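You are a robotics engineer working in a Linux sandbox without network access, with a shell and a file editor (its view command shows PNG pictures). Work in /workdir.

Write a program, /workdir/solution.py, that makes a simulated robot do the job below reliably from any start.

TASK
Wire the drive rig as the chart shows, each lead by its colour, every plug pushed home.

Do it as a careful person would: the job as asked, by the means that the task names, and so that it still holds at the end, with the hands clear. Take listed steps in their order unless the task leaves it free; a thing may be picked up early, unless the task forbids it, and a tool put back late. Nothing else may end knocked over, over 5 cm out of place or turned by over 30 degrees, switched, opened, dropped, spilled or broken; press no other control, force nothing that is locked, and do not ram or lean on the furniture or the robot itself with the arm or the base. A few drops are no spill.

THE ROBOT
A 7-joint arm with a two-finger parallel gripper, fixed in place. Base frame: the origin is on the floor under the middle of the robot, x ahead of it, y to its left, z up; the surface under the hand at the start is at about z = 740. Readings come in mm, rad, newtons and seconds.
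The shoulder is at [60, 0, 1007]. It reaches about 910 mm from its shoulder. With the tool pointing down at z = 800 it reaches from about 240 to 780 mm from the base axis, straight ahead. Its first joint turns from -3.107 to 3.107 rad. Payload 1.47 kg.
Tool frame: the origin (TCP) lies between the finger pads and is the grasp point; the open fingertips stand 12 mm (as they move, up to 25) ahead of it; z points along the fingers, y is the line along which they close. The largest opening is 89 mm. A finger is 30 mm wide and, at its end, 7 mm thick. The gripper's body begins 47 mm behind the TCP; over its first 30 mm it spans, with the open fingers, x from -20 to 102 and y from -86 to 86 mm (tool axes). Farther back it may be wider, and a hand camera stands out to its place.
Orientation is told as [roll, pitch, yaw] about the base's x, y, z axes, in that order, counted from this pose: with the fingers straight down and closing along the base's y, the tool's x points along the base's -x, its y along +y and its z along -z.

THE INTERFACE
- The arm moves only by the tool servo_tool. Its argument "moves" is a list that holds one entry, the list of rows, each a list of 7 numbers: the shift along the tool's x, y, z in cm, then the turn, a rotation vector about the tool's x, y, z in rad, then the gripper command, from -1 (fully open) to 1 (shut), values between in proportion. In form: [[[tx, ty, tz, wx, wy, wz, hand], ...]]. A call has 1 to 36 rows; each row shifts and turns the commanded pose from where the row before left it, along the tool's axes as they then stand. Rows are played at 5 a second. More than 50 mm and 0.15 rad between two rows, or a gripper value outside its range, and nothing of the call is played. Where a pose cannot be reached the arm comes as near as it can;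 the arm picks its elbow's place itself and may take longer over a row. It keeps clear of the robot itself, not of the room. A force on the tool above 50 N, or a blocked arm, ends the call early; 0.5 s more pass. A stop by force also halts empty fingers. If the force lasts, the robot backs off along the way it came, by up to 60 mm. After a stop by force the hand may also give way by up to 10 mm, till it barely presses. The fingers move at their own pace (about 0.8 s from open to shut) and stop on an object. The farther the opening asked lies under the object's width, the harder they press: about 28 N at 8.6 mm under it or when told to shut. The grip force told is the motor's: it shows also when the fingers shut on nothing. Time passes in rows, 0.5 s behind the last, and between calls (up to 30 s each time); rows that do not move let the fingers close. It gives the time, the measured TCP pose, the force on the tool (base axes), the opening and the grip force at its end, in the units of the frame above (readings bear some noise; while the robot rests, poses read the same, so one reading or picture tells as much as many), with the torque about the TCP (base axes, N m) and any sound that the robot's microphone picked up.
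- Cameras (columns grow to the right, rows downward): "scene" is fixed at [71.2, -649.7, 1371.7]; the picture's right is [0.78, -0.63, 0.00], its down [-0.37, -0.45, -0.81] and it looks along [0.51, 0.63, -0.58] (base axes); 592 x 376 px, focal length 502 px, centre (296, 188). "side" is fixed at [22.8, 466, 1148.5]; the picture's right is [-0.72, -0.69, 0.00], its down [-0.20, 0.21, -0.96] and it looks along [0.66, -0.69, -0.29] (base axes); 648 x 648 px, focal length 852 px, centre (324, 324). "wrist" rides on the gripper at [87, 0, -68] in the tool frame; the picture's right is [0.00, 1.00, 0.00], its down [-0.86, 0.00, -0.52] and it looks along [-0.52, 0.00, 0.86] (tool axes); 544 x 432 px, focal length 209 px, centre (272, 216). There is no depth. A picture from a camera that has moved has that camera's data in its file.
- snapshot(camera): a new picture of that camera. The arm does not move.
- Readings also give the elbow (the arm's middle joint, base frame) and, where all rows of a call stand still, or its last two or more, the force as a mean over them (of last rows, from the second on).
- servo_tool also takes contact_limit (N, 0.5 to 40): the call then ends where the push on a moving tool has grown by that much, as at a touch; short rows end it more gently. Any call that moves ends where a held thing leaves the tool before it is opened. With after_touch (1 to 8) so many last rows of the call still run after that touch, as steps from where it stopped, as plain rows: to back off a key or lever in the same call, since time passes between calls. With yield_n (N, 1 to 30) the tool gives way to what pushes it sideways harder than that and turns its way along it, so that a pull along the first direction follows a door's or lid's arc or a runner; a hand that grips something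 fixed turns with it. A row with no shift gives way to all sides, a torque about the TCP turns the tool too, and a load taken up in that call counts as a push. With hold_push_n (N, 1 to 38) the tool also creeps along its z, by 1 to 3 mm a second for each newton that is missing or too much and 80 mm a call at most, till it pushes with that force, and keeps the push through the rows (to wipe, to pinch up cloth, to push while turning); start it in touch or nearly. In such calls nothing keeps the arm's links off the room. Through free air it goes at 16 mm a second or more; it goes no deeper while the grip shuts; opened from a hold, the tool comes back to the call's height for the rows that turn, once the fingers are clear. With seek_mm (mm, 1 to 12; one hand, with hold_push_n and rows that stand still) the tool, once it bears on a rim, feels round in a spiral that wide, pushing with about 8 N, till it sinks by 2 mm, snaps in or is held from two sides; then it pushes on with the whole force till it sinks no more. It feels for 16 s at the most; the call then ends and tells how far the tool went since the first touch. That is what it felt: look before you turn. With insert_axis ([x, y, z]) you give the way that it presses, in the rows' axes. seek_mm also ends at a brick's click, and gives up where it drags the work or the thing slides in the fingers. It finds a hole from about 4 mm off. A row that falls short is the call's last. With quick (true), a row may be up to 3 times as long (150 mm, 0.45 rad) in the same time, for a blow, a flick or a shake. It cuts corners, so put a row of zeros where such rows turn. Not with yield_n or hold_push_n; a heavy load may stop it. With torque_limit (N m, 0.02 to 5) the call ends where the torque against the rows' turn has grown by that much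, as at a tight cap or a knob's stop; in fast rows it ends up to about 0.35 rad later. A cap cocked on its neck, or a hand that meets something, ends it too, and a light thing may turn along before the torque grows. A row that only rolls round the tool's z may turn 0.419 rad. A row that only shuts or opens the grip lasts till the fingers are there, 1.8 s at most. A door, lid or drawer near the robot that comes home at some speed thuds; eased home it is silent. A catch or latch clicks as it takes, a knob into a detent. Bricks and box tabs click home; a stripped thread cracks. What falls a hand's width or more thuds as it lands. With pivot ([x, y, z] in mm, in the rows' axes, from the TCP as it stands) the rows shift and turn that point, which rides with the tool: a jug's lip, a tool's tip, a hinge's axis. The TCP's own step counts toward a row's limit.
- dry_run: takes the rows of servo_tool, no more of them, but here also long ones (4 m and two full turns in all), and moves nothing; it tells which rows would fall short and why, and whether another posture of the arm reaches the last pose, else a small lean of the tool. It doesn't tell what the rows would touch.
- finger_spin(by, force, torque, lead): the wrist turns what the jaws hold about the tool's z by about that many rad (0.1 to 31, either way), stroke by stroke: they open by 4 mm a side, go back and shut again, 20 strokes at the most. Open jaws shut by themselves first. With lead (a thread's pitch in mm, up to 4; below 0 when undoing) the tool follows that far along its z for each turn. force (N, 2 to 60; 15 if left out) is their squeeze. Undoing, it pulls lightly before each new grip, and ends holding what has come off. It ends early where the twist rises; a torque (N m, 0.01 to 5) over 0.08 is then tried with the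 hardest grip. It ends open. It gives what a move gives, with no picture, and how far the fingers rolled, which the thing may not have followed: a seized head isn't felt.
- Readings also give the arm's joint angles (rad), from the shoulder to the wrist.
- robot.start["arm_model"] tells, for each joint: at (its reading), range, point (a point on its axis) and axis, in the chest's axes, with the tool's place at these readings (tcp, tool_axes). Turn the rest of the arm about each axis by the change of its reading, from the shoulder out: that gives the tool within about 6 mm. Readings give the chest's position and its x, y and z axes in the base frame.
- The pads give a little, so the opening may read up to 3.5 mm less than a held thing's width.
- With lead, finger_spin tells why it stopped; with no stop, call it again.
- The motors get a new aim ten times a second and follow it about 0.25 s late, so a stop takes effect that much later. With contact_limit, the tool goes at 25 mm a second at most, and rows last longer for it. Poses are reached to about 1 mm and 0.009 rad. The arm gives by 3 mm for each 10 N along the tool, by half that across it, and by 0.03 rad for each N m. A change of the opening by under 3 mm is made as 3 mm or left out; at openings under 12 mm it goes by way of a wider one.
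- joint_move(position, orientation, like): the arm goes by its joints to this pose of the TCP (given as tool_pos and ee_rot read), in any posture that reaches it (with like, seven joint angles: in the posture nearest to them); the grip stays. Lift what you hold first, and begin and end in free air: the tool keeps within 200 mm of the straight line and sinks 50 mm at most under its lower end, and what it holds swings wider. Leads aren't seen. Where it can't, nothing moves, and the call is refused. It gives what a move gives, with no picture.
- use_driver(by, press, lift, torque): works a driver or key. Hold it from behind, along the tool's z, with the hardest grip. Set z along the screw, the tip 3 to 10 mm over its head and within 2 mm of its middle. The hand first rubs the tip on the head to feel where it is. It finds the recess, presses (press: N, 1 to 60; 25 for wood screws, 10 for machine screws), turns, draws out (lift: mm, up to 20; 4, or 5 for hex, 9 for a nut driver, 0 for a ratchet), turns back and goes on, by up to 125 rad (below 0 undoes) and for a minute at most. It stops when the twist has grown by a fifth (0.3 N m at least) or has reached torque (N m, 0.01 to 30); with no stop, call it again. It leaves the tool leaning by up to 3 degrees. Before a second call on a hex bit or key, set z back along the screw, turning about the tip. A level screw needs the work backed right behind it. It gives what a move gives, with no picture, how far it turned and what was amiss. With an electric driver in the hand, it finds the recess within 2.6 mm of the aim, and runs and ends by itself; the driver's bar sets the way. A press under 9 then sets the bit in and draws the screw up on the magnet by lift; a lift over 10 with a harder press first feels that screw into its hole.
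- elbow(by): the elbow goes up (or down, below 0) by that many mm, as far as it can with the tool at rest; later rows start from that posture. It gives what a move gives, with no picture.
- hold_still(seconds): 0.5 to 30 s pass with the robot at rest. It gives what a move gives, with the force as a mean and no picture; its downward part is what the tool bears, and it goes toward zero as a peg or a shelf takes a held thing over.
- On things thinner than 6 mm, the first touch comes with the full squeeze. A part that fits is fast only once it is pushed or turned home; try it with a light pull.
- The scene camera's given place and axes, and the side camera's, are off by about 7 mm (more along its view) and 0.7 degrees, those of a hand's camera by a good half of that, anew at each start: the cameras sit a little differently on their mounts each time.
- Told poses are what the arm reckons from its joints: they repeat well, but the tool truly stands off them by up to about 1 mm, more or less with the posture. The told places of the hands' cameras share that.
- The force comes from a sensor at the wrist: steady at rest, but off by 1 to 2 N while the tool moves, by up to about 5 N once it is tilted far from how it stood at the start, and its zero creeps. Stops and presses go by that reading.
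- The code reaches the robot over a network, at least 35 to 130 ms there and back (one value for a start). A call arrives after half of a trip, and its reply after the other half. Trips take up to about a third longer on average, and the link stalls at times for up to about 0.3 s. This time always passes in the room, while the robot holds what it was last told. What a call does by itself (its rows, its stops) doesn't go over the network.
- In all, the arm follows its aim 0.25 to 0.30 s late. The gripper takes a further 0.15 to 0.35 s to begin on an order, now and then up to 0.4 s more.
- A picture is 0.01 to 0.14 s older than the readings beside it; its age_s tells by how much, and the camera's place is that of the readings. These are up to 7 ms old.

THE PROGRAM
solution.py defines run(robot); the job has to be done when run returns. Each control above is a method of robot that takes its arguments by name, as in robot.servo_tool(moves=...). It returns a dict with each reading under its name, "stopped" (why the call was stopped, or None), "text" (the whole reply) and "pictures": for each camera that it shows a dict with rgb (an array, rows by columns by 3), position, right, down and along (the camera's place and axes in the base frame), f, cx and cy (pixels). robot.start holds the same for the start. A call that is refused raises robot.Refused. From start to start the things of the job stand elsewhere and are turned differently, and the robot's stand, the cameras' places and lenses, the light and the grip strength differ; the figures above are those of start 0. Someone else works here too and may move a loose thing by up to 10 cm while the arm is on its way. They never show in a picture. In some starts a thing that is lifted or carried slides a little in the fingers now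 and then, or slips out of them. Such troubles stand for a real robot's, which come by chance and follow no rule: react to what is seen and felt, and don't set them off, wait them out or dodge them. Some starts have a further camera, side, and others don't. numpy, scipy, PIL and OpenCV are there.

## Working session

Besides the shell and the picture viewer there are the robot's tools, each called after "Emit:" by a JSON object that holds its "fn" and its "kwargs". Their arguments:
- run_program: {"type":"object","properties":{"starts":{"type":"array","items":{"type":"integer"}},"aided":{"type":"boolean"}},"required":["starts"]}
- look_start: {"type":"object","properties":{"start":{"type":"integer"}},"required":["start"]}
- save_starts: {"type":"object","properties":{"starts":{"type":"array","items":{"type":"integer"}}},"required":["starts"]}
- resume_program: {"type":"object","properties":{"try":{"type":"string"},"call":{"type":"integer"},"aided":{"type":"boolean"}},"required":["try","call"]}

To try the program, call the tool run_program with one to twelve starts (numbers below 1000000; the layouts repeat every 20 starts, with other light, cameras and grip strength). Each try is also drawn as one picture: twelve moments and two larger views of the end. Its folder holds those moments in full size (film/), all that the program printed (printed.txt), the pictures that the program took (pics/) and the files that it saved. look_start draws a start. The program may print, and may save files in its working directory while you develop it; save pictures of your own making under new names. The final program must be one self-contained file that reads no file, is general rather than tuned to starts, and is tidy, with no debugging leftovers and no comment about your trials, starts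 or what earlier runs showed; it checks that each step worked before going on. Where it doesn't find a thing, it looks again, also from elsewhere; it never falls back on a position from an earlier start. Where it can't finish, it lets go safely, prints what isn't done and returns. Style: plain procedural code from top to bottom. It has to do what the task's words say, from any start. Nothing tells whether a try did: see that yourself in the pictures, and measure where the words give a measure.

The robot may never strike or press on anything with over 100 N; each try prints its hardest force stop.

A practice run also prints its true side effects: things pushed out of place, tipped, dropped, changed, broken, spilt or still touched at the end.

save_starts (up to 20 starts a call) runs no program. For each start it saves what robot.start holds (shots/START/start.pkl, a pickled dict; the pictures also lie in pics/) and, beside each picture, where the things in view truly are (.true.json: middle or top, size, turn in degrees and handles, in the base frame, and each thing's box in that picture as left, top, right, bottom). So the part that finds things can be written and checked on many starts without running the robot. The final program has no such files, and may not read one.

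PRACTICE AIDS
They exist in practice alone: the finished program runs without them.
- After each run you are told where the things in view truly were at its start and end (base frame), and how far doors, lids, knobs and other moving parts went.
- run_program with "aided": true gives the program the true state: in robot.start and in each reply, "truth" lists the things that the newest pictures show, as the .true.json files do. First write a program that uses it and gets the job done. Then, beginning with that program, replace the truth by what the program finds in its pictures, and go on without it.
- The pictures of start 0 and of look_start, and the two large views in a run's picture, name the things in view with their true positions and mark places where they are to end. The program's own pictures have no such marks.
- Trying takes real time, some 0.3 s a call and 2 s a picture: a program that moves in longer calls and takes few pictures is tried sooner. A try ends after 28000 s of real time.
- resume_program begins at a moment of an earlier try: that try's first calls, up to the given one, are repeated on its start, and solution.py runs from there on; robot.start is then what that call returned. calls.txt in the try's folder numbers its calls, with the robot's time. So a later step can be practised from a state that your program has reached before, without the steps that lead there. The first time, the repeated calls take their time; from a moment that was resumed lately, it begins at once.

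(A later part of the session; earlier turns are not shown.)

Emit:
{"fn": "run_program", "kwargs": {"starts": [62,69,79,53,47,56,40,41,43,44,46,48], "aided": true}}

```text
start 62: the program ran to its end; ended at 982 s after 372 calls; force stops 0; side effects: none; picture: runs/024_start62/film.png
truly, at the start (base frame, mm): blue rig lead middle [315.0, 202.0, 743.0]; blue plug middle [282.0, 81.0, 747.0], turned 176.0 degrees; blue plug middle [330.0, 78.0, 747.0], turned 176.0 degrees; red rig lead middle [514.0, 158.0, 743.0]; red plug middle [460.0, 47.0, 747.0], turned 165.0 degrees; red plug middle [507.0, 34.0, 747.0], turned 165.0 degrees; green rig lead middle [557.0, -226.0, 743.0]; green plug middle [470.0, -136.0, 747.0], turned 33.0 degrees; green plug middle [510.0, -110.0, 747.0], turned 33.0 degrees; orange rig lead middle [247.0, -162.0, 743.0]; orange plug middle [242.0, -37.0, 747.0], turned -9.0 degrees; orange plug middle [290.0, -45.0, 747.0], turned -9.0 degrees; wiring chart middle [711.0, -103.0, 873.0], turned -88.0 degrees
truly, at the end (base frame, mm): blue rig lead middle [289.0, 177.0, 764.0]; blue plug middle [348.0, 17.0, 782.0], turned 90.0 degrees; blue plug middle [348.0, 285.0, 782.0], turned -90.0 degrees; red rig lead middle [265.0, 163.0, 774.0]; red plug middle [347.0, 59.0, 782.0], turned -91.0 degrees; red plug middle [346.0, 146.0, 783.0], turned -90.0 degrees; green rig lead middle [238.0, -153.0, 774.0]; green plug middle [348.0, -206.0, 782.0], turned 88.0 degrees; green plug middle [348.0, -67.0, 782.0], turned -89.0 degrees; orange rig lead middle [270.0, -211.0, 764.0]; orange plug middle [348.0, -109.0, 782.0], turned -90.0 degrees; orange plug middle [348.0, -254.0, 782.0], turned -90.0 degrees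; wiring chart middle [711.0, -103.0, 873.0], turned -88.0 degrees
All four leads are plugged in.
cpu 317 calls 373 pics 91

start 69: the program ran to its end; ended at 856 s after 352 calls; force stops 0; side effects: none; picture: runs/024_start69/film.png
truly, at the start (base frame, mm): blue rig lead middle [283.0, 219.0, 743.0]; blue plug middle [239.0, 101.0, 747.0], turned 170.0 degrees; blue plug middle [286.0, 93.0, 747.0], turned 170.0 degrees; red rig lead middle [528.0, 199.0, 743.0]; red plug middle [500.0, 78.0, 747.0], turned 178.0 degrees; red plug middle [548.0, 77.0, 747.0], turned 178.0 degrees; green rig lead middle [596.0, -172.0, 743.0]; green plug middle [509.0, -82.0, 747.0], turned 33.0 degrees; green plug middle [550.0, -56.0, 747.0], turned 33.0 degrees; orange rig lead middle [231.0, -144.0, 743.0]; orange plug middle [263.0, -23.0, 747.0], turned -26.0 degrees; orange plug middle [306.0, -44.0, 747.0], turned -26.0 degrees; wiring chart middle [732.0, 81.0, 873.0], turned -94.0 degrees
truly, at the end (base frame, mm): blue rig lead middle [287.0, 169.0, 766.0]; blue plug middle [348.0, 17.0, 782.0], turned -90.0 degrees; blue plug middle [348.0, 284.0, 782.0], turned -88.0 degrees; red rig lead middle [323.0, 169.0, 770.0]; red plug middle [347.0, 59.0, 782.0], turned -91.0 degrees; red plug middle [347.0, 146.0, 782.0], turned -89.0 degrees; green rig lead middle [233.0, -157.0, 772.0]; green plug middle [348.0, -67.0, 782.0], turned -89.0 degrees; green plug middle [347.0, -207.0, 783.0], turned 94.0 degrees; orange rig lead middle [271.0, -230.0, 758.0]; orange plug middle [348.0, -109.0, 782.0], turned -89.0 degrees; orange plug middle [348.0, -254.0, 782.0], turned -90.0 degrees
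All four leads are plugged in.
cpu 141 calls 353 pics 80

start 79: the program ran to its end; ended at 817 s after 345 calls; force stops 0; side effects: none; picture: runs/024_start79/film.png
truly, at the start (base frame, mm): blue rig lead middle [449.0, -77.0, 743.0]; blue plug middle [403.0, -193.0, 747.0], turned 170.0 degrees; blue plug middle [450.0, -202.0, 747.0], turned 170.0 degrees; red rig lead middle [645.0, -48.0, 743.0]; red plug middle [648.0, -175.0, 747.0], turned -155.0 degrees; red plug middle [691.0, -155.0, 747.0], turned -155.0 degrees; green rig lead middle [672.0, -366.0, 743.0]; green plug middle [628.0, -248.0, 747.0], turned 9.0 degrees; green plug middle [676.0, -240.0, 747.0], turned 9.0 degrees; orange rig lead middle [408.0, -444.0, 743.0]; orange plug middle [414.0, -319.0, 747.0], turned -14.0 degrees; orange plug middle [461.0, -330.0, 747.0], turned -14.0 degrees
truly, at the end (base frame, mm): blue rig lead middle [428.0, -53.0, 765.0]; blue plug middle [498.0, -183.0, 782.0], turned 90.0 degrees; blue plug middle [498.0, 85.0, 782.0], turned -89.0 degrees; red rig lead middle [386.0, -63.0, 773.0]; red plug middle [495.0, -141.0, 782.0], turned -90.0 degrees; red plug middle [496.0, -54.0, 783.0], turned 169.0 degrees; green rig lead middle [437.0, -382.0, 775.0]; green plug middle [497.0, -267.0, 782.0], turned -90.0 degrees; green plug middle [498.0, -406.0, 782.0], turned -90.0 degrees; orange rig lead middle [382.0, -389.0, 759.0]; orange plug middle [498.0, -309.0, 782.0], turned -90.0 degrees; orange plug middle [498.0, -454.0, 782.0], turned -91.0 degrees
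All four leads are plugged in.
cpu 159 calls 346 pics 82

start 53: the program ran to its end; ended at 858 s after 386 calls; force stops 0; side effects: none; picture: runs/024_start53/film.png
truly, at the start (base frame, mm): blue rig lead middle [331.0, 112.0, 743.0]; blue plug middle [287.0, 11.0, 747.0], turned 146.0 degrees; blue plug middle [327.0, -16.0, 747.0], turned 146.0 degrees; red rig lead middle [469.0, 140.0, 743.0]; red plug middle [472.0, 16.0, 747.0], turned -167.0 degrees; red plug middle [518.0, 27.0, 747.0], turned -167.0 degrees; green rig lead middle [526.0, -344.0, 743.0]; green plug middle [488.0, -221.0, 747.0], turned -5.0 degrees; green plug middle [536.0, -226.0, 747.0], turned -5.0 degrees; orange rig lead middle [283.0, -285.0, 743.0]; orange plug middle [217.0, -178.0, 747.0], turned 20.0 degrees; orange plug middle [262.0, -161.0, 747.0], turned 20.0 degrees; wiring chart middle [713.0, -154.0, 873.0], turned -93.0 degrees
truly, at the end (base frame, mm): blue rig lead middle [289.0, 61.0, 766.0]; blue plug middle [348.0, -83.0, 782.0], turned -90.0 degrees; blue plug middle [348.0, 185.0, 782.0], turned -90.0 degrees; red rig lead middle [324.0, 69.0, 771.0]; red plug middle [347.0, -41.0, 782.0], turned -91.0 degrees; red plug middle [346.0, 46.0, 781.0], turned -90.0 degrees; green rig lead middle [235.0, -258.0, 758.0]; green plug middle [348.0, -167.0, 782.0], turned -90.0 degrees; green plug middle [348.0, -306.0, 782.0], turned -90.0 degrees; orange rig lead middle [300.0, -319.0, 762.0]; orange plug middle [348.0, -209.0, 781.0], turned -90.0 degrees; orange plug middle [348.0, -354.0, 782.0], turned -91.0 degrees; wiring chart middle [713.0, -154.0, 873.0], turned -93.0 degrees
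All four leads are plugged in.
cpu 158 calls 387 pics 91

start 47: the program ran to its end; ended at 884 s after 405 calls; force stops 0; side effects: none; picture: runs/024_start47/film.png
truly, at the start (base frame, mm): blue rig lead middle [282.0, -95.0, 743.0]; blue plug middle [291.0, -220.0, 747.0], turned -164.0 degrees; blue plug middle [337.0, -207.0, 747.0], turned -164.0 degrees; red rig lead middle [585.0, -37.0, 743.0]; red plug middle [544.0, -154.0, 747.0], turned 172.0 degrees; red plug middle [592.0, -161.0, 747.0], turned 172.0 degrees; green rig lead middle [588.0, -404.0, 743.0]; green plug middle [524.0, -296.0, 747.0], turned 20.0 degrees; green plug middle [569.0, -280.0, 747.0], turned 20.0 degrees; orange rig lead middle [366.0, -461.0, 743.0]; orange plug middle [331.0, -341.0, 747.0], turned 5.0 degrees; orange plug middle [378.0, -336.0, 747.0], turned 5.0 degrees; wiring chart middle [790.0, -109.0, 873.0], turned -101.0 degrees
truly, at the end (base frame, mm): blue rig lead middle [297.0, -48.0, 761.0]; blue plug middle [398.0, -184.0, 781.0], turned -88.0 degrees; blue plug middle [398.0, 84.0, 782.0], turned -89.0 degrees; red rig lead middle [372.0, -30.0, 771.0]; red plug middle [397.0, -141.0, 782.0], turned -91.0 degrees; red plug middle [396.0, -53.0, 783.0], turned -92.0 degrees; green rig lead middle [333.0, -378.0, 776.0]; green plug middle [398.0, -267.0, 782.0], turned -90.0 degrees; green plug middle [398.0, -406.0, 782.0], turned -91.0 degrees; orange rig lead middle [283.0, -389.0, 759.0]; orange plug middle [397.0, -309.0, 782.0], turned -92.0 degrees; orange plug middle [398.0, -454.0, 782.0], turned -91.0 degrees
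All four leads are plugged in.
cpu 180 calls 406 pics 96

start 56: the program ran to its end; ended at 842 s after 364 calls; force stops 0; side effects: none; picture: runs/024_start56/film.png
truly, at the start (base frame, mm): blue rig lead middle [334.0, 58.0, 743.0]; blue plug middle [284.0, -50.0, 747.0], turned 155.0 degrees; blue plug middle [328.0, -70.0, 747.0], turned 155.0 degrees; red rig lead middle [534.0, 103.0, 743.0]; red plug middle [518.0, -23.0, 747.0], turned -164.0 degrees; red plug middle [564.0, -10.0, 747.0], turned -164.0 degrees; green rig lead middle [600.0, -279.0, 743.0]; green plug middle [564.0, -158.0, 747.0], turned 5.0 degrees; green plug middle [612.0, -154.0, 747.0], turned 5.0 degrees; orange rig lead middle [264.0, -278.0, 743.0]; orange plug middle [267.0, -153.0, 747.0], turned -12.0 degrees; orange plug middle [314.0, -163.0, 747.0], turned -12.0 degrees
truly, at the end (base frame, mm): blue rig lead middle [346.0, 66.0, 763.0]; blue plug middle [399.0, -83.0, 782.0], turned -90.0 degrees; blue plug middle [398.0, 185.0, 781.0], turned -90.0 degrees; red rig lead middle [377.0, 71.0, 771.0]; red plug middle [396.0, -40.0, 782.0], turned -92.0 degrees; red plug middle [396.0, 47.0, 782.0], turned -92.0 degrees; green rig lead middle [292.0, -245.0, 764.0]; green plug middle [398.0, -167.0, 782.0], turned -90.0 degrees; green plug middle [398.0, -306.0, 783.0], turned -90.0 degrees; orange rig lead middle [305.0, -306.0, 759.0]; orange plug middle [398.0, -209.0, 781.0], turned -90.0 degrees; orange plug middle [398.0, -354.0, 782.0], turned -90.0 degrees
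All four leads are plugged in.
cpu 156 calls 365 pics 86

start 40: the program ran to its end; ended at 752 s after 337 calls; force stops 0; side effects: none; picture: runs/024_start40/film.png
truly, at the start (base frame, mm): blue rig lead middle [461.0, 9.0, 743.0]; blue plug middle [466.0, -117.0, 747.0], turned -167.0 degrees; blue plug middle [512.0, -106.0, 747.0], turned -167.0 degrees; red rig lead middle [733.0, 15.0, 743.0]; red plug middle [678.0, -95.0, 747.0], turned 165.0 degrees; red plug middle [724.0, -108.0, 747.0], turned 165.0 degrees; green rig lead middle [710.0, -355.0, 743.0]; green plug middle [728.0, -227.0, 747.0], turned -34.0 degrees; green plug middle [768.0, -254.0, 747.0], turned -34.0 degrees; orange rig lead middle [504.0, -376.0, 743.0]; orange plug middle [460.0, -266.0, 747.0], turned 23.0 degrees; orange plug middle [505.0, -247.0, 747.0], turned 23.0 degrees
truly, at the end (base frame, mm): blue rig lead middle [490.0, 17.0, 765.0]; blue plug middle [548.0, -133.0, 782.0], turned -90.0 degrees; blue plug middle [548.0, 135.0, 782.0], turned -90.0 degrees; red rig lead middle [432.0, -30.0, 758.0]; red plug middle [546.0, -91.0, 783.0], turned -91.0 degrees; red plug middle [547.0, -4.0, 781.0], turned -90.0 degrees; green rig lead middle [485.0, -335.0, 769.0]; green plug middle [548.0, -217.0, 782.0], turned -90.0 degrees; green plug middle [548.0, -355.0, 782.0], turned -92.0 degrees; orange rig lead middle [500.0, -367.0, 761.0]; orange plug middle [548.0, -259.0, 782.0], turned -90.0 degrees; orange plug middle [548.0, -404.0, 782.0], turned -90.0 degrees
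All four leads are plugged in.
cpu 169 calls 338 pics 87

start 41: the program ran to its end; ended at 674 s after 294 calls; force stops 0; side effects: none; picture: runs/024_start41/film.png
truly, at the start (base frame, mm): blue rig lead middle [338.0, 99.0, 743.0]; blue plug middle [335.0, -26.0, 747.0], turned -170.0 degrees; blue plug middle [382.0, -18.0, 747.0], turned -170.0 degrees; red rig lead middle [615.0, 165.0, 743.0]; red plug middle [591.0, 43.0, 747.0], turned 180.0 degrees; red plug middle [639.0, 43.0, 747.0], turned 180.0 degrees; green rig lead middle [627.0, -185.0, 743.0]; green plug middle [589.0, -65.0, 747.0], turned 7.0 degrees; green plug middle [637.0, -59.0, 747.0], turned 7.0 degrees; orange rig lead middle [301.0, -266.0, 743.0]; orange plug middle [324.0, -143.0, 747.0], turned -22.0 degrees; orange plug middle [368.0, -161.0, 747.0], turned -22.0 degrees; wiring chart middle [822.0, -201.0, 873.0], turned -85.0 degrees
truly, at the end (base frame, mm): blue rig lead middle [353.0, 61.0, 771.0]; blue plug middle [448.0, -83.0, 782.0], turned 90.0 degrees; blue plug middle [448.0, 185.0, 782.0], turned -90.0 degrees; red rig lead middle [413.0, 60.0, 768.0]; red plug middle [446.0, -40.0, 782.0], turned -93.0 degrees; red plug middle [446.0, 46.0, 783.0], turned -90.0 degrees; green rig lead middle [426.0, -264.0, 768.0]; green plug middle [448.0, -167.0, 782.0], turned -91.0 degrees; green plug middle [448.0, -306.0, 782.0], turned -90.0 degrees; orange rig lead middle [331.0, -285.0, 757.0]; orange plug middle [448.0, -209.0, 782.0], turned -90.0 degrees; orange plug middle [448.0, -354.0, 782.0], turned -90.0 degrees
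All four leads are plugged in.
cpu 137 calls 295 pics 71

start 43: the program ran to its end; ended at 644 s after 286 calls; force stops 0; side effects: none; picture: runs/024_start43/film.png
truly, at the start (base frame, mm): blue rig lead middle [439.0, 153.0, 743.0]; blue plug middle [376.0, 45.0, 747.0], turned 161.0 degrees; blue plug middle [422.0, 29.0, 747.0], turned 161.0 degrees; red rig lead middle [719.0, 172.0, 743.0]; red plug middle [649.0, 70.0, 747.0], turned 157.0 degrees; red plug middle [693.0, 51.0, 747.0], turned 157.0 degrees; green rig lead middle [679.0, -250.0, 743.0]; green plug middle [661.0, -122.0, 747.0], turned -14.0 degrees; green plug middle [708.0, -134.0, 747.0], turned -14.0 degrees; orange rig lead middle [453.0, -191.0, 743.0]; orange plug middle [386.0, -94.0, 747.0], turned 37.0 degrees; orange plug middle [424.0, -66.0, 747.0], turned 37.0 degrees
truly, at the end (base frame, mm): blue rig lead middle [444.0, 167.0, 766.0]; blue plug middle [498.0, 17.0, 782.0], turned -90.0 degrees; blue plug middle [499.0, 285.0, 782.0], turned -90.0 degrees; red rig lead middle [476.0, 170.0, 771.0]; red plug middle [497.0, 59.0, 782.0], turned -92.0 degrees; red plug middle [497.0, 146.0, 782.0], turned -91.0 degrees; green rig lead middle [390.0, -169.0, 759.0]; green plug middle [498.0, -67.0, 782.0], turned -90.0 degrees; green plug middle [498.0, -206.0, 781.0], turned -90.0 degrees; orange rig lead middle [449.0, -215.0, 763.0]; orange plug middle [498.0, -109.0, 781.0], turned -90.0 degrees; orange plug middle [498.0, -254.0, 782.0], turned -90.0 degrees; wiring chart middle [853.0, -13.0, 873.0], turned -94.0 degrees
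All four leads are plugged in.
cpu 123 calls 287 pics 71

start 44: the program ran to its end; ended at 814 s after 379 calls; force stops 0; side effects: none; picture: runs/024_start44/film.png
truly, at the start (base frame, mm): blue rig lead middle [452.0, 50.0, 743.0]; blue plug middle [415.0, -70.0, 747.0], turned 174.0 degrees; blue plug middle [463.0, -74.0, 747.0], turned 174.0 degrees; red rig lead middle [633.0, 120.0, 743.0]; red plug middle [619.0, -3.0, 747.0], turned -175.0 degrees; red plug middle [667.0, 1.0, 747.0], turned -175.0 degrees; green rig lead middle [740.0, -241.0, 743.0]; green plug middle [682.0, -138.0, 747.0], turned 31.0 degrees; green plug middle [723.0, -113.0, 747.0], turned 31.0 degrees; orange rig lead middle [400.0, -338.0, 743.0]; orange plug middle [390.0, -213.0, 747.0], turned -6.0 degrees; orange plug middle [437.0, -218.0, 747.0], turned -6.0 degrees
truly, at the end (base frame, mm): blue rig lead middle [435.0, 21.0, 766.0]; blue plug middle [498.0, -133.0, 782.0], turned 90.0 degrees; blue plug middle [499.0, 135.0, 782.0], turned -90.0 degrees; red rig lead middle [472.0, 18.0, 771.0]; red plug middle [497.0, -91.0, 782.0], turned -91.0 degrees; red plug middle [496.0, -4.0, 783.0], turned -90.0 degrees; green rig lead middle [462.0, -314.0, 766.0]; green plug middle [498.0, -217.0, 782.0], turned -90.0 degrees; green plug middle [498.0, -356.0, 782.0], turned -91.0 degrees; orange rig lead middle [427.0, -369.0, 759.0]; orange plug middle [498.0, -259.0, 782.0], turned -90.0 degrees; orange plug middle [498.0, -404.0, 782.0], turned -91.0 degrees
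All four leads are plugged in.
cpu 145 calls 380 pics 90

start 46: the program ran to its end; ended at 821 s after 367 calls; force stops 0; side effects: none; picture: runs/024_start46/film.png
truly, at the start (base frame, mm): blue rig lead middle [373.0, 111.0, 743.0]; blue plug middle [323.0, 6.0, 747.0], turned 151.0 degrees; blue plug middle [365.0, -17.0, 747.0], turned 151.0 degrees; red rig lead middle [564.0, 72.0, 743.0]; red plug middle [555.0, -55.0, 747.0], turned -160.0 degrees; red plug middle [600.0, -39.0, 747.0], turned -160.0 degrees; green rig lead middle [542.0, -295.0, 743.0]; green plug middle [526.0, -168.0, 747.0], turned -26.0 degrees; green plug middle [569.0, -189.0, 747.0], turned -26.0 degrees; orange rig lead middle [346.0, -378.0, 743.0]; orange plug middle [319.0, -256.0, 747.0], turned 1.0 degrees; orange plug middle [367.0, -254.0, 747.0], turned 1.0 degrees; wiring chart middle [766.0, 15.0, 873.0], turned -93.0 degrees
truly, at the end (base frame, mm): blue rig lead middle [340.0, 64.0, 766.0]; blue plug middle [398.0, -83.0, 782.0], turned -90.0 degrees; blue plug middle [398.0, 185.0, 782.0], turned -90.0 degrees; red rig lead middle [370.0, 69.0, 767.0]; red plug middle [396.0, -40.0, 782.0], turned -94.0 degrees; red plug middle [397.0, 46.0, 782.0], turned -91.0 degrees; green rig lead middle [291.0, -269.0, 761.0]; green plug middle [398.0, -167.0, 782.0], turned -90.0 degrees; green plug middle [398.0, -306.0, 782.0], turned -90.0 degrees; orange rig lead middle [282.0, -288.0, 758.0]; orange plug middle [398.0, -209.0, 782.0], turned -90.0 degrees; orange plug middle [398.0, -354.0, 782.0], turned -90.0 degrees
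All four leads are plugged in.
cpu 160 calls 368 pics 84

start 48: the program ran to its end; ended at 757 s after 327 calls; force stops 0; side effects: none; picture: runs/024_start48/film.png
truly, at the start (base frame, mm): blue rig lead middle [362.0, 32.0, 743.0]; blue plug middle [399.0, -88.0, 747.0], turned -152.0 degrees; blue plug middle [441.0, -66.0, 747.0], turned -152.0 degrees; red rig lead middle [628.0, 197.0, 743.0]; red plug middle [651.0, 83.0, 747.0], turned -168.0 degrees; green rig lead middle [629.0, -152.0, 743.0]; green plug middle [642.0, -27.0, 747.0], turned -16.0 degrees; green plug middle [688.0, -40.0, 747.0], turned -17.0 degrees; orange rig lead middle [466.0, -308.0, 743.0]; orange plug middle [429.0, -197.0, 747.0], turned 20.0 degrees; orange plug middle [474.0, -180.0, 747.0], turned 20.0 degrees
truly, at the end (base frame, mm): blue rig lead middle [397.0, 101.0, 761.0]; blue plug middle [499.0, -33.0, 782.0], turned -90.0 degrees; blue plug middle [499.0, 235.0, 782.0], turned -90.0 degrees; red rig lead middle [474.0, 118.0, 770.0]; red plug middle [497.0, 9.0, 782.0], turned -91.0 degrees; red plug middle [496.0, 96.0, 782.0], turned -89.0 degrees; green rig lead middle [477.0, -212.0, 770.0]; green plug middle [497.0, -117.0, 782.0], turned -90.0 degrees; green plug middle [498.0, -256.0, 782.0], turned -90.0 degrees; orange rig lead middle [426.0, -261.0, 762.0]; orange plug middle [498.0, -159.0, 782.0], turned -90.0 degrees; orange plug middle [497.0, -303.0, 782.0], turned -93.0 degrees
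All four leads are plugged in.
cpu 139 calls 328 pics 77
```

```bash
cd /workdir && ls && ls src dev && cat dev/mk.sh && grep -n "pose_numbers" -r src dev/*.py | head -20 && wc -l src/*.py
```

```text
dev
pics
runs
shots
solution.py
src
start0
v
dev:
an.py
ba.py
base.py
br.py
cur.py
det.py
e1.py
ed.py
geo.py
loose.pkl
mg.py
mk.sh
mont.py
ov.py
rd.py
rs.py
sh.py
t1.py
t10.py
t11.py
t12.py
t13.py
t14.py
t15.py
t2.py
t3.py
t4.py
t5.py
t6.py
t7.py
t8.py
t9.py
tr.py
vw.py
wrap.py
x1.py
x2.py
x3.py
x_survey.py
xp.py

src:
a_head.py
b_move.py
c_pic.py
d_rig.py
e_plug.py
f_grasp.py
g_job.py
cd /workdir; cat src/[a-g]_*.py > dev/cur.py; cat dev/cur.py dev/wrap.py > solution.py
src/a_head.py:75:def pose_numbers(frame):
dev/an.py:8:    n=pose_numbers(T); d=T[:3,3]-OFF[col]*T[:3,0]-t['centre']
dev/an.py:12:    print(run,'rig',pose_numbers(rig).round(3)[[0,1,2,5]],'cal',pose_numbers(j['mount_error']).round(3))
dev/an.py:25:            T,m=r; q=pose_numbers(I@T); print(f"  loose {A[2]} {len(A[1])}v {q[:3].round(0)} rpy {np.degrees(q[3:]).round(0)} m {m:.2f}",cmp(T,tp(snap,A[2],T[:3,3]),A[2]))
dev/an.py:27:            H,m=r; F=pose(angles=(np.pi,0,0)); q=pose_numbers(H@F); e=pose_numbers(A[3]@F); T=job.tool@H
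dev/br.py:26:            else: q=pose_numbers(I@r[0]); line+=f" at {q[:3].round().astype(int)} rpy {np.degrees(q[3:]).round().astype(int)} m{lastfit[1]:.1f}"
dev/cur.py:75:def pose_numbers(frame):
dev/t1.py:6:    t=time.time(); r,m=spot_rig(job,v); print(s,pose_numbers(r)[[0,1,5]].round(3),round(m,2),job.colour_cast.round(2),round(time.time()-t,1))
dev/t10.py:12:    q=pose_numbers(d['T']); d['q']=np.r_[q[:2],d['job'].rig[2,3]+7,q[5]]
dev/t10.py:29:    err=np.array([pose_numbers(inv(pose(true_centre(d['t'],d['colour']),(0,0,d['q'][3])))@pose(d['q'][:3]))[:3] for d in D])
dev/t11.py:18:            Q=out[0]@held; print('    ->',pose_numbers(inv(job.rig)@Q).round(1),round(time.time()-t,1))
dev/t13.py:8:            G=plan_grasps(job,A[2],WIRING[A[2]][0],T,vs,8); q=pose_numbers(inv(G[0][1])@T@pose(angles=(np.pi,0,0)))
dev/t15.py:23:        print(r,{''.join('01'[int(b)] for b in k):v for k,v in C.items()}, clearance(job,tool,hand), pose_numbers(inv(job.rig)@tool))
dev/t2.py:10:            t0=time.time(); T,m=fit_loose_plug(job,vs,col,sp); n=pose_numbers(T)
dev/t5.py:14:    t=time.time(); H,m=fit_held_plug(job,v,col,exp); n=pose_numbers(H@pose((0,0,0),(np.pi,0,0))); print(col,n[:3].round(1),np.degrees(n[3:]).round(1),round(m,2),round(time.time()-t,1))
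dev/t9.py:12:    q=pose_numbers(d['T']); d['q']=np.r_[q[:2],d['job'].rig[2,3]+7,q[5]]
dev/x_survey.py:7:    print(find_rig(job), pose_numbers(job.rig).round(3))
dev/x_survey.py:9:    calibrate(job, views); print(pose_numbers(job.mount_error).round(4))
dev/x_survey.py:10:    job.rig, m = fit_sockets(job, views[:4]); print(pose_numbers(job.rig).round(3), m)
dev/x_survey.py:11:    find_chart(job, views[4:]); print(job.chart is not None and pose_numbers(job.chart).round(2))
  137 src/a_head.py
  122 src/b_move.py
   81 src/c_pic.py
  148 src/d_rig.py
  161 src/e_plug.py
  249 src/f_grasp.py
  307 src/g_job.py
 1205 total
```

```bash
cd /workdir && cat src/a_head.py
```

```text
"""Wire the drive rig as its chart shows.

The wrist camera is calibrated on the scene, the rig is measured by its sockets, and each plug is
found by fitting a model to its outline, gripped from above and pushed home.
Lengths are in mm, angles in rad, and poses are 4 x 4 matrices.
"""
from contextlib import suppress
from itertools import combinations, product
from types import SimpleNamespace

import cv2
import numpy as np
from numpy.linalg import inv, norm
from scipy.optimize import least_squares
from scipy.spatial.transform import Rotation

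# The chart: the two sockets that each lead joins.
WIRING = {
    "blue": ("speed OUT", "drive SPEED"),
    "orange": ("motor POWER", "drive MOTOR"),
    "green": ("drive ENC", "motor ENC"),
    "red": ("drive POWER", "supply 24 V"),
}

# The rig, in its own frame: the origin is on the table under the drive's BUS socket,
# x points into the front panels and y along them. Sockets are (y, width, height).
TABLE_Z = 740.0
SOCKET_Z = 42.0
SOCKETS = {
    "speed OUT": (310.8, 13, 9), "supply 12 V": (219.5, 6, 6), "supply 24 V": (171.0, 6, 6),
    "drive POWER": (84.5, 6, 6), "drive SPEED": (42.0, 13, 9), "drive BUS": (0.0, 13, 9),
    "drive ENC": (-42.0, 13, 9), "drive MOTOR": (-84.5, 15, 8),
    "motor ENC": (-180.5, 13, 9), "motor POWER": (-228.5, 15, 8),
}
UNITS = np.array([  # boxes: lowest and highest corner
    [[0, 276, 0], [56, 346, 72]], [[0, 140, 0], [80, 250, 74]],
    [[0, -110, 0], [70, 110, 72]], [[2, -108, 0], [68, 108, 85]],
    [[0, -257, 0], [45, -152, 72]], [[45, -272, 0], [115, -138, 70]],
    [[58, -272, 0], [102, -138, 80]], [[72, -305, 0], [90, -272, 55]],
], float)
GAPS = (263.0, 125.0, -131.0)  # between the units, along y
CHART_LEAN, CHART_HEIGHT = 0.3, 290.0

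# A plug, in its own frame: the origin is the middle of its body, x points to its nose.
# Sizes are (length, width, height).
BODY = {"blue": (25, 15, 14), "green": (25, 15, 14), "orange": (25, 20, 14), "red": (25, 15, 14)}
NOSE = {"blue": [(11.7, 12, 8), (1.8, 10.5, 3)], "green": [(11.7, 12, 8), (1.8, 10.5, 3)],
        "orange": [(12, 14, 7)], "red": [(10, 5.5, 5.5)]}
ROUNDING = 1.8
TAIL = (-25.0, 0.0, 0.0)
CORD_REACH = 375.0  # from tail to tail, with a little slack
GOOD_MATCH = 0.8

# The robot.
DOWN = np.diag([-1.0, 1.0, -1.0])
SHOULDER = np.array([60.0, 0.0, 1007.0])
STAND_FRONT, STAND_SIDES = 163.0, (-140.0, 220.0)
FULL_OPENING = 89.0
FINGER_TIP = 25.0
ARM_GIVE = 0.5  # mm for each newton of a level push
TRAVEL_HEIGHT, CARRY_HEIGHT = 160.0, 135.0
TABLE_CHROMA = np.array([-0.21, 0.2])


# ---------------------------------------------------------------- geometry

def pose(position=(0, 0, 0), angles=(0, 0, 0)):
    """The pose, or stack of poses, with this position and (roll, pitch, yaw)."""
    turn = Rotation.from_euler("xyz", angles).as_matrix()
    result = np.zeros(np.broadcast_shapes(np.shape(position)[:-1], turn.shape[:-2]) + (4, 4))
    result[..., :3, :3], result[..., :3, 3], result[..., 3, 3] = turn, position, 1
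    return result


def pose_numbers(frame):
    return np.r_[frame[:3, 3], Rotation.from_matrix(frame[:3, :3]).as_euler("xyz")]


def apply(frame, points):
    """Points given in a frame, or in a stack of frames, in the axes that the frame stands in."""
    shift = frame[..., None, :3, 3] if frame.ndim > 2 else frame[:3, 3]
    return np.asarray(points, float) @ np.swapaxes(frame[..., :3, :3], -1, -2) + shift


def unit(vectors):
    return vectors / np.maximum(norm(vectors, axis=-1, keepdims=True), 1e-9)


def wrap(angle):
    return (angle + np.pi) % (2 * np.pi) - np.pi


def heading(frame):
    return np.arctan2(frame[..., 1, 0], frame[..., 0, 0])


def grid(xs, ys, zs):
    return np.stack(np.meshgrid(xs, ys, zs, indexing="ij"), -1).reshape(-1, 3).astype(float)


def box_distance(points, boxes):
    """Distance of each point from the nearest box, below zero inside it."""
    nearest = np.full(points.shape[:-1], np.inf)
    for low, high in boxes:
        beyond = np.maximum(low - points, points - high)
        nearest = np.minimum(nearest, norm(np.maximum(beyond, 0), axis=-1) + np.minimum(beyond.max(-1), 0))
    return nearest


def hidden(eye, points, boxes):
    """Whether a box stands between the eye and each point."""
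    result = np.zeros(points.shape[:-1], bool)
    way = points - eye + 1e-6
    for low, high in boxes:
        first, second = (low - eye) / way, (high - eye) / way
        enter, leave = np.minimum(first, second).max(-1), np.maximum(first, second).min(-1)
        result |= (enter < leave) & (enter < 1) & (leave > 0)
    return result


def climb(score, starts, spread, rounds=30, size=60):
    """Improve each start by an evolution strategy; return the best result and its score."""
    random = np.random.default_rng(0)
    mean = np.array(starts, float)
    count, dims = mean.shape
    shape = np.tile(np.diag(np.square(spread, dtype=float)), (count, 1, 1))
    for _ in range(rounds):
        root = np.linalg.cholesky(shape + 1e-12 * np.eye(dims))
        steps = random.normal(size=(count, size, dims)) @ np.swapaxes(root, 1, 2)
        scores = score((mean[:, None] + steps).reshape(-1, dims)).reshape(count, size)
        best = np.take_along_axis(steps, np.argsort(-scores)[:, :size // 5, None], 1)
        shape = 0.5 * shape + 0.5 * np.swapaxes(best, 1, 2) @ best / best.shape[1]
        mean += best.mean(1)
    scores = score(mean)
    return mean[np.argmax(scores)], scores.max()
```

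```bash
cd /workdir && cat src/b_move.py src/c_pic.py src/d_rig.py
```

```text
# ---------------------------------------------------------------- moving the arm

def hand_pose(position, yaw, lean=(0, 0, 0)):
    """A pose of the tool: fingers down, turned by yaw, then leant by a level rotation vector."""
    result = pose(position, (0, 0, yaw))
    result[:3, :3] = Rotation.from_rotvec(lean).as_matrix() @ result[:3, :3] @ DOWN
    return result


def yaw_and_lean(tool):
    axis = np.cross([0, 0, -1], tool[:3, 2])
    lean = unit(axis) * np.arctan2(norm(axis), -tool[2, 2])
    return heading(Rotation.from_rotvec(-lean).as_matrix() @ tool[:3, :3] @ DOWN), lean


def bearing(tool):
    return np.arctan2(tool[1, 3] - SHOULDER[1], tool[0, 3] - SHOULDER[0])


def wrist_angle(tool):
    """About where the last joint stands at this pose."""
    return wrap(np.pi + bearing(tool) - yaw_and_lean(tool)[0])


def within_reach(tool):
    """Whether the arm's sixth joint would lie neither too far from the shoulder nor too near."""
    axis = tool[:3, 2]
    flange = tool[:3, 3] - 247 * axis - SHOULDER
    joint = flange - 76 * unit(flange - axis * (flange @ axis))
    return 115 < norm(joint) < 638 and norm(flange[:2]) > 185


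def shifted(frame, by):
    return pose(by) @ frame


def note(job, reply):
    job.reading = reply
    job.tool = pose(reply["tool_pos"], reply["ee_rot"])
    job.tool[:3, :3] = job.tool[:3, :3] @ DOWN
    return reply


def path_between(start, goal, step, turn=None):
    """Poses from start to goal, at most one row apart."""
    (yaw, lean), (end_yaw, end_lean) = yaw_and_lean(start), yaw_and_lean(goal)
    turn = wrap(end_yaw - yaw) if turn is None else turn
    way = goal[:3, 3] - start[:3, 3]
    count = int(np.ceil(max(norm(way) / step, (abs(turn) + norm(end_lean - lean)) / 0.14, 1)))
    return [hand_pose(start[:3, 3] + part * way, yaw + part * turn, lean + part * (end_lean - lean))
            for part in np.linspace(0, 1, count + 1)]


def rows_along(job, path):
    steps = [inv(before) @ after for before, after in zip(path, path[1:])]
    return [[*(step[:3, 3] / 10).tolist(), *Rotation.from_matrix(step[:3, :3]).as_rotvec().tolist(), job.grip]
            for step in steps]


def heard(job, sound):
    return sound in str(job.reading.get("heard"))


def follow(job, path, limit=None):
    """Run along a path that begins at the tool; False if a touch, a stop or the arm's reach ended it."""
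    rows = rows_along(job, path + path[-1:])
    options = {"contact_limit": limit} if limit else {}
    for first in range(0, len(rows), 36):
        note(job, job.robot.servo_tool(moves=[rows[first:first + 36]], **options))
        if heard(job, "pop"):  # some plug has come loose
            job.doubted |= job.plugged
        if job.reading["stopped"] or "short by" in job.reading["text"]:
            return False
    return True


def move(job, goal, step=40, limit=None):
    return follow(job, path_between(job.tool, goal, step), limit)


def glide(job, start, goal, step, limit):
    """Take out what error is left at the start, then go straight on to the goal."""
    return follow(job, path_between(job.tool, start, 10)[:-1] + path_between(start, goal, step), limit)


def route(job, goal, height, step=40):
    """A path that rises to the height, crosses over clear of the chart, turning the way the wrist has room for,
    and comes down."""
    start, joint = job.tool, job.reading["joint angles"][6]
    turn = joint + wrap(wrist_angle(start) - joint) - wrist_angle(goal) + bearing(goal) - bearing(start)
    stops = [shifted(end, (0, 0, max(0, job.rig[2, 3] + height - end[2, 3]))) for end in (start, goal)]
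    if job.chart is not None and abs(turn) > 0.2:
        room = [-apply(inv(job.chart), stop[:3, 3])[0] for stop in stops]
        stops[1:1] = [shifted(stop, job.rig[:3, 0] * min(0, gap - 115)) for stop, gap in zip(stops, room)]
    stops = [start, *stops, goal]
    path = [start]
    for index, (before, after) in enumerate(zip(stops, stops[1:])):
        if index == len(stops) // 2 - 1:
            path += path_between(before, after, step, turn)[1:]
        elif not np.allclose(before, after):
            path += path_between(before, after, step)[1:]
    return path


def travel(job, goal):
    return follow(job, route(job, goal, TRAVEL_HEIGHT))


def ease_posture(job):
    """Bring the arm upright again if its first joint has wandered far from the hand's bearing."""
    if abs(job.reading["joint angles"][0] - bearing(job.tool)) > 1.5:
        travel(job, hand_pose((min(430, job.rig[0, 3] - 20), 0, TABLE_Z + 340), np.pi))
        with suppress(job.robot.Refused):
            note(job, job.robot.joint_move(position=job.reading["tool_pos"], orientation=job.reading["ee_rot"],
                                           like=[0, -0.3, 0, 2, 0, 1.4, 0]))


def set_opening(job, width):
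    job.grip = 1 - 2 * width / FULL_OPENING
    note(job, job.robot.servo_tool(moves=[[[0, 0, 0, 0, 0, 0, job.grip]] * 2]))


# ---------------------------------------------------------------- pictures

def make_view(job, picture):
    axes = Rotation.from_matrix(np.array([picture["right"], picture["down"], picture["along"]]).T)
    told = np.eye(4)
    told[:3, :3], told[:3, 3] = axes.as_matrix(), picture["position"]
    return SimpleNamespace(rgb=np.asarray(picture["rgb"], np.float32), told=told, camera=told @ job.mount_error,
                           focal=picture["f"], centre=np.array([picture["cx"], picture["cy"]]) - 0.5, tool=job.tool)


def look(job):
    view = make_view(job, job.robot.snapshot(camera="wrist")["pictures"]["wrist"])
    job.recent_views = job.recent_views[-4:] + [view]
    return view


def look_from(job, goal):
    travel(job, goal)
    return look(job)


def to_pixels(view, local):
    """Pixels of points given in the camera's axes; far outside the picture for those behind it."""
    depth = local[..., 2:]
    return np.where(depth > 5, local[..., :2] * view.focal / np.maximum(depth, 5) + view.centre, -1000)


def project(view, points):
    return to_pixels(view, apply(inv(view.camera), points))


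def rays(view, pixels):
    flat = (pixels - view.centre) / view.focal
    return unit(np.concatenate([flat, np.ones_like(flat[..., :1])], -1))


def sample(image, pixels, blank=0.0, method=cv2.INTER_LINEAR):
    """The image's values at an array of pixels."""
    flat = pixels.reshape(-1, 2).astype(np.float32)
    padded = np.resize(flat, (len(flat) // 256 + 1, 256, 2))
    values = cv2.remap(image, padded, None, method, borderValue=(blank,) * 4)
    return values.reshape((-1,) + image.shape[2:])[:len(flat)].reshape(pixels.shape[:-1] + image.shape[2:])


def chroma(rgb):
    """The logarithms of red over green and of blue over green."""
    level = np.log(cv2.GaussianBlur(rgb, (0, 0), 0.6) + 4)
    return level[..., [0, 2]] - level[..., 1:2]


def ramp(values, none, full):
    return np.clip((values - none) / (full - none), 0, 1)


def colour_map(job, view, colour):
    """How far each pixel has the colour, from 0 to 1."""
    red, blue = np.moveaxis(chroma(view.rgb) - job.colour_cast, -1, 0)
    if colour == "blue":
        match = ramp(blue + 0.6 * red, 0.14, 0.25) * ramp(red, -0.08, -0.18)
    elif colour == "green":
        match = ramp(red + blue, -0.54, -0.74) * ramp(blue, -0.05, -0.22) * ramp(red, 0.05, -0.15)
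    elif colour == "red":
        match = ramp(red, 0.3, 0.7) * ramp(blue + 0.3 * red, -0.2, 0.0)
    elif colour == "orange":
        match = ramp(red, 0.12, 0.32) * ramp(blue + 0.3 * red, -0.1, -0.3) * ramp(blue + 3.5 * red, -0.2, 0.2)
    elif colour == "yellow":
        match = ramp(red, -0.05, 0.05) * ramp(blue + 3.5 * red, 0.2, -0.1)
    elif colour == "grey":
        match = ramp(np.hypot(red, blue), 0.22, 0.12)
    else:
        match = ramp(np.hypot(red - TABLE_CHROMA[0], blue - TABLE_CHROMA[1]), 0.22, 0.12)
    return match.astype(np.float32)


def measure_colour_cast(job, views, points):
    """The camera's colour cast, from the commonest bluish colour at these points of the table."""
    seen = np.concatenate([sample(chroma(view.rgb), project(view, points), np.nan) for view in views])
    typical = np.median(seen[seen[:, 1] - seen[:, 0] > 0.2], 0)
    job.colour_cast = np.nan_to_num(typical - TABLE_CHROMA)


# ---------------------------------------------------------------- the rig and the chart

def spot_rig(job, view):
    """The rig's rough pose from the colours of its tops, and how well they match."""
    measure_colour_cast(job, [view], grid(np.arange(350, 750, 10), np.arange(-500, 300, 10), [TABLE_Z]))
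    grey, table = colour_map(job, view, "grey"), colour_map(job, view, "table")
    light = view.rgb.mean(-1) / np.median(view.rgb.mean(-1)[table > 0.5])
    marks = [
        (colour_map(job, view, "yellow"), np.r_[grid([3, 53], range(280, 346, 12), [72]),
                                                grid(range(4, 56, 12), [279, 343], [72])]),
        (grey * ramp(light, 1.1, 1.5), grid([4, 76], range(144, 250, 17), [74])),
        (grey, grid([4, 35, 66], range(-105, 110, 30), [80])),
        (1 - table, grid([4, 40], range(-252, -152, 24), [72])),
        (table, np.r_[grid([-14], range(-250, 350, 50), [0]), grid([10, 45], [366], [72])]),
        (table, np.r_[grid([90], range(-100, 110, 50), [85]), grid([95], range(150, 350, 48), [74])]),
    ]

    def score(numbers):
        rigs = pose(np.c_[numbers[:, :2], np.full(len(numbers), TABLE_Z)], numbers[:, 2:] * [0, 0, 1])
        return np.mean([sample(image, project(view, apply(rigs, points))).mean(1) for image, points in marks], 0)

    tries = grid(np.arange(280, 720, 8), np.arange(-520, 250, 8), np.arange(-0.3, 0.31, 0.06))
    (x, y, yaw), match = climb(score, tries[np.argsort(-score(tries))[:4]], (5, 5, 0.03), 15)
    return pose((x, y, TABLE_Z), (0, 0, yaw)), match


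def find_rig(job):
    """Look over the table from high up until the rig is seen."""
    for x, y in ((480, -100), (480, 120), (420, -320), (580, -100)):
        view = look_from(job, hand_pose((x, y, 1100), np.arctan2(y, x - SHOULDER[0]) + 0.3))
        rig, match = spot_rig(job, view)
        if match > 0.65:
            job.rig = rig
            return True
    return False


def survey(job):
    """Pictures of the rig from all sides; the first four look at its front panels."""
    stations = [((-55, -130, 110), 0.7, (0, 0, 0)), ((-55, 30, 110), 0.9, (0, 0.3, 0)),
                ((-45, 290, 120), 0.4, (0.25, 0, 0)), ((-50, 200, 135), -0.7, (0, 0, 0)),
                ((0, 20, 160), -1.5, (0, -0.3, 0)), ((70, 160, 200), np.pi, (0, -0.35, 0)),
                ((70, -110, 200), np.pi, (0, -0.35, 0)), ((-20, -60, 150), 2.0, (-0.3, 0, 0))]
    views = {}
    for index in (0, 1, 2, 7, 6, 5, 4, 3):
        views[index] = look_from(job, job.rig @ hand_pose(*stations[index]))
    return [views[index] for index in sorted(views)]


def match_features(job, views):
    """Pairs of rays that meet, from features matched on the table, the panels and the tops."""
    sift, pairs = cv2.SIFT_create(contrastThreshold=0.02), []
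    planes = [((-170, 380, 5), (0, -0.7, 0), (0.7, 0, 0), (980, 600)),
              ((0, 360, 95), (0, -0.5, 0), (0, 0, -0.5), (1280, 200)),
              ((-20, 370, 73), (0, -0.5, 0), (0.5, 0, 0), (1300, 260))]
    for corner, right, down, (width, height) in planes:
        steps = np.array([right, down])
        spots = apply(job.rig, corner + np.stack(np.meshgrid(range(width), range(height)), -1) @ steps)
        found = []
        for index, view in enumerate(views):
            flat = sample(view.rgb.mean(-1) + 1, project(view, spots), method=cv2.INTER_CUBIC)
            inside = cv2.erode(np.uint8(flat > 0), np.ones((15, 15)))
            keys, marks = sift.detectAndCompute(np.uint8(np.clip(flat * 105 / np.median(view.rgb), 0, 255)), inside)
            if len(keys) > 2:
                places = np.array([key.pt for key in keys]) - 0.25
                found.append((index, places, marks, rays(view, project(view, apply(job.rig, corner + places @ steps)))))
        for (one, places, marks, ways), (other, places2, marks2, ways2) in combinations(found, 2):
            for best, next_best in cv2.BFMatcher().knnMatch(marks, marks2, k=2):
                here, there = best.queryIdx, best.trainIdx
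                if best.distance < 0.7 * next_best.distance and norm(places[here] - places2[there]) < 50:
                    pairs.append([one, other, *ways[here], *ways2[there]])
    return np.array(pairs).reshape(-1, 8)


def calibrate(job, views):
    """Find how the camera sits on its mount, so that matched rays meet."""
    pairs = match_features(job, views)
    one, other = pairs[:, 0].astype(int), pairs[:, 1].astype(int)
    told = np.array([view.told for view in views])

    def misses(error):
        cameras = told @ pose(error[:3], error[3:])
        first = np.einsum("nij,nj->ni", cameras[one, :3, :3], pairs[:, 2:5])
        second = np.einsum("nij,nj->ni", cameras[other, :3, :3], pairs[:, 5:8])
        base = cameras[other, :3, 3] - cameras[one, :3, 3]
        scale = np.hypot(norm(np.cross(base, first), axis=1), norm(np.cross(base, second), axis=1))
        return np.r_[(np.cross(first, second) * base).sum(1) / scale * views[0].focal, error[:3] / 20, error[3:] / 0.05]

    error = np.zeros(6)
    for tolerance in (2.0, 0.4):
        error = least_squares(misses, error, loss="cauchy", f_scale=tolerance, x_scale=[1] * 3 + [0.005] * 3).x
    job.mount_error = pose(error[:3], error[3:])
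    for view in views:
        view.camera = view.told @ job.mount_error


def fit_sockets(job, views):
    """The rig's exact pose from its dark sockets, and how well they match."""
    inner, outer = [], []
    for name, (y, width, height) in SOCKETS.items():
        if not name.startswith("motor"):
            angles = np.arange(12) * np.pi / 6
            ring = np.c_[np.zeros(12), np.cos(angles), np.sin(angles)]
            ring /= 1 if width == height else np.abs(ring).max(1, keepdims=True)
            inner.append([0, y, SOCKET_Z] + ring * [0, width / 2 - 0.8, height / 2 - 0.8])
            outer.append([0, y, SOCKET_Z] + ring * [0, width / 2 + 0.8, height / 2 + 0.8])
    rims = np.concatenate(inner + outer)
    images = [np.log(view.rgb.mean(-1) + 10) for view in views]

    def score(numbers):
        points = apply(job.rig @ pose(numbers[:, :3], numbers[:, 3:] * [0, 0, 1]), rims)
        total = 0
        for view, image in zip(views, images):
            dark, light = np.split(sample(image, project(view, points), np.nan), 2, axis=1)
            total += np.tanh(2 * np.nan_to_num(light - dark)).mean(1)
        return total / len(views)

    tries = np.array(list(product(np.arange(-18, 19, 2.0), np.arange(-18, 19, 2.0), (-4, 0, 4),
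                                  np.arange(-0.04, 0.041, 0.01))))
    best, match = climb(score, tries[np.argsort(-score(tries))[:6]], (1.5, 1.5, 1.5, 0.006))
    return job.rig @ pose(best[:3], (0, 0, best[3])), match


def find_chart(job, views):
    """Measure where the chart's lower edge stands behind the rig, if these views show it."""
    xs, ys = np.arange(130, 480, 2.0), np.arange(-500, 600, 5.0)
    points = grid(xs, ys, [0])
    white, seen = np.zeros(len(points)), np.zeros(len(points))
    for view in views:
        light = view.rgb.mean(-1)
        table = colour_map(job, view, "table")
        card = colour_map(job, view, "grey") * ramp(light / np.median(light[table > 0.5]), 1.0, 1.25)
        pixels = project(view, apply(job.rig, points))
        clear = ~hidden(apply(inv(job.rig), view.camera[:3, 3]), points, UNITS + [[-8] * 3, [8] * 3])
        white += sample(card, pixels) * clear
        seen += sample(card + table, pixels) * clear
    state = np.where(seen > 0.5, 2 * white / np.maximum(seen, 0.5) - 1, 0).reshape(len(xs), len(ys))
    edges = np.array([state[i:i + 8].mean(0) - state[i - 4:i].mean(0) for i in range(4, len(xs) - 8)])
    foot = np.c_[xs[4 + edges.argmax(0)], ys][edges.max(0) > 1.5]
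    lines = [(slope, offset) for slope in np.arange(-0.6, 0.6, 0.02) for offset in foot[:, 0] - slope * foot[:, 1]]
    fits = [np.abs(foot[:, 0] - slope * foot[:, 1] - offset) < 4 for slope, offset in lines]
    foot = foot[max(fits, key=np.sum)] if fits else foot
    if len(foot) >= 30:
        slope, offset = np.polyfit(foot[:, 1], foot[:, 0], 1)
        job.chart = job.rig @ pose((offset, 0, 0), (0, CHART_LEAN, -np.arctan(slope)))
        job.chart_box = np.array([[[0, foot[0, 1] - 40, -50], [200, foot[-1, 1] + 40, CHART_HEIGHT]]])
```

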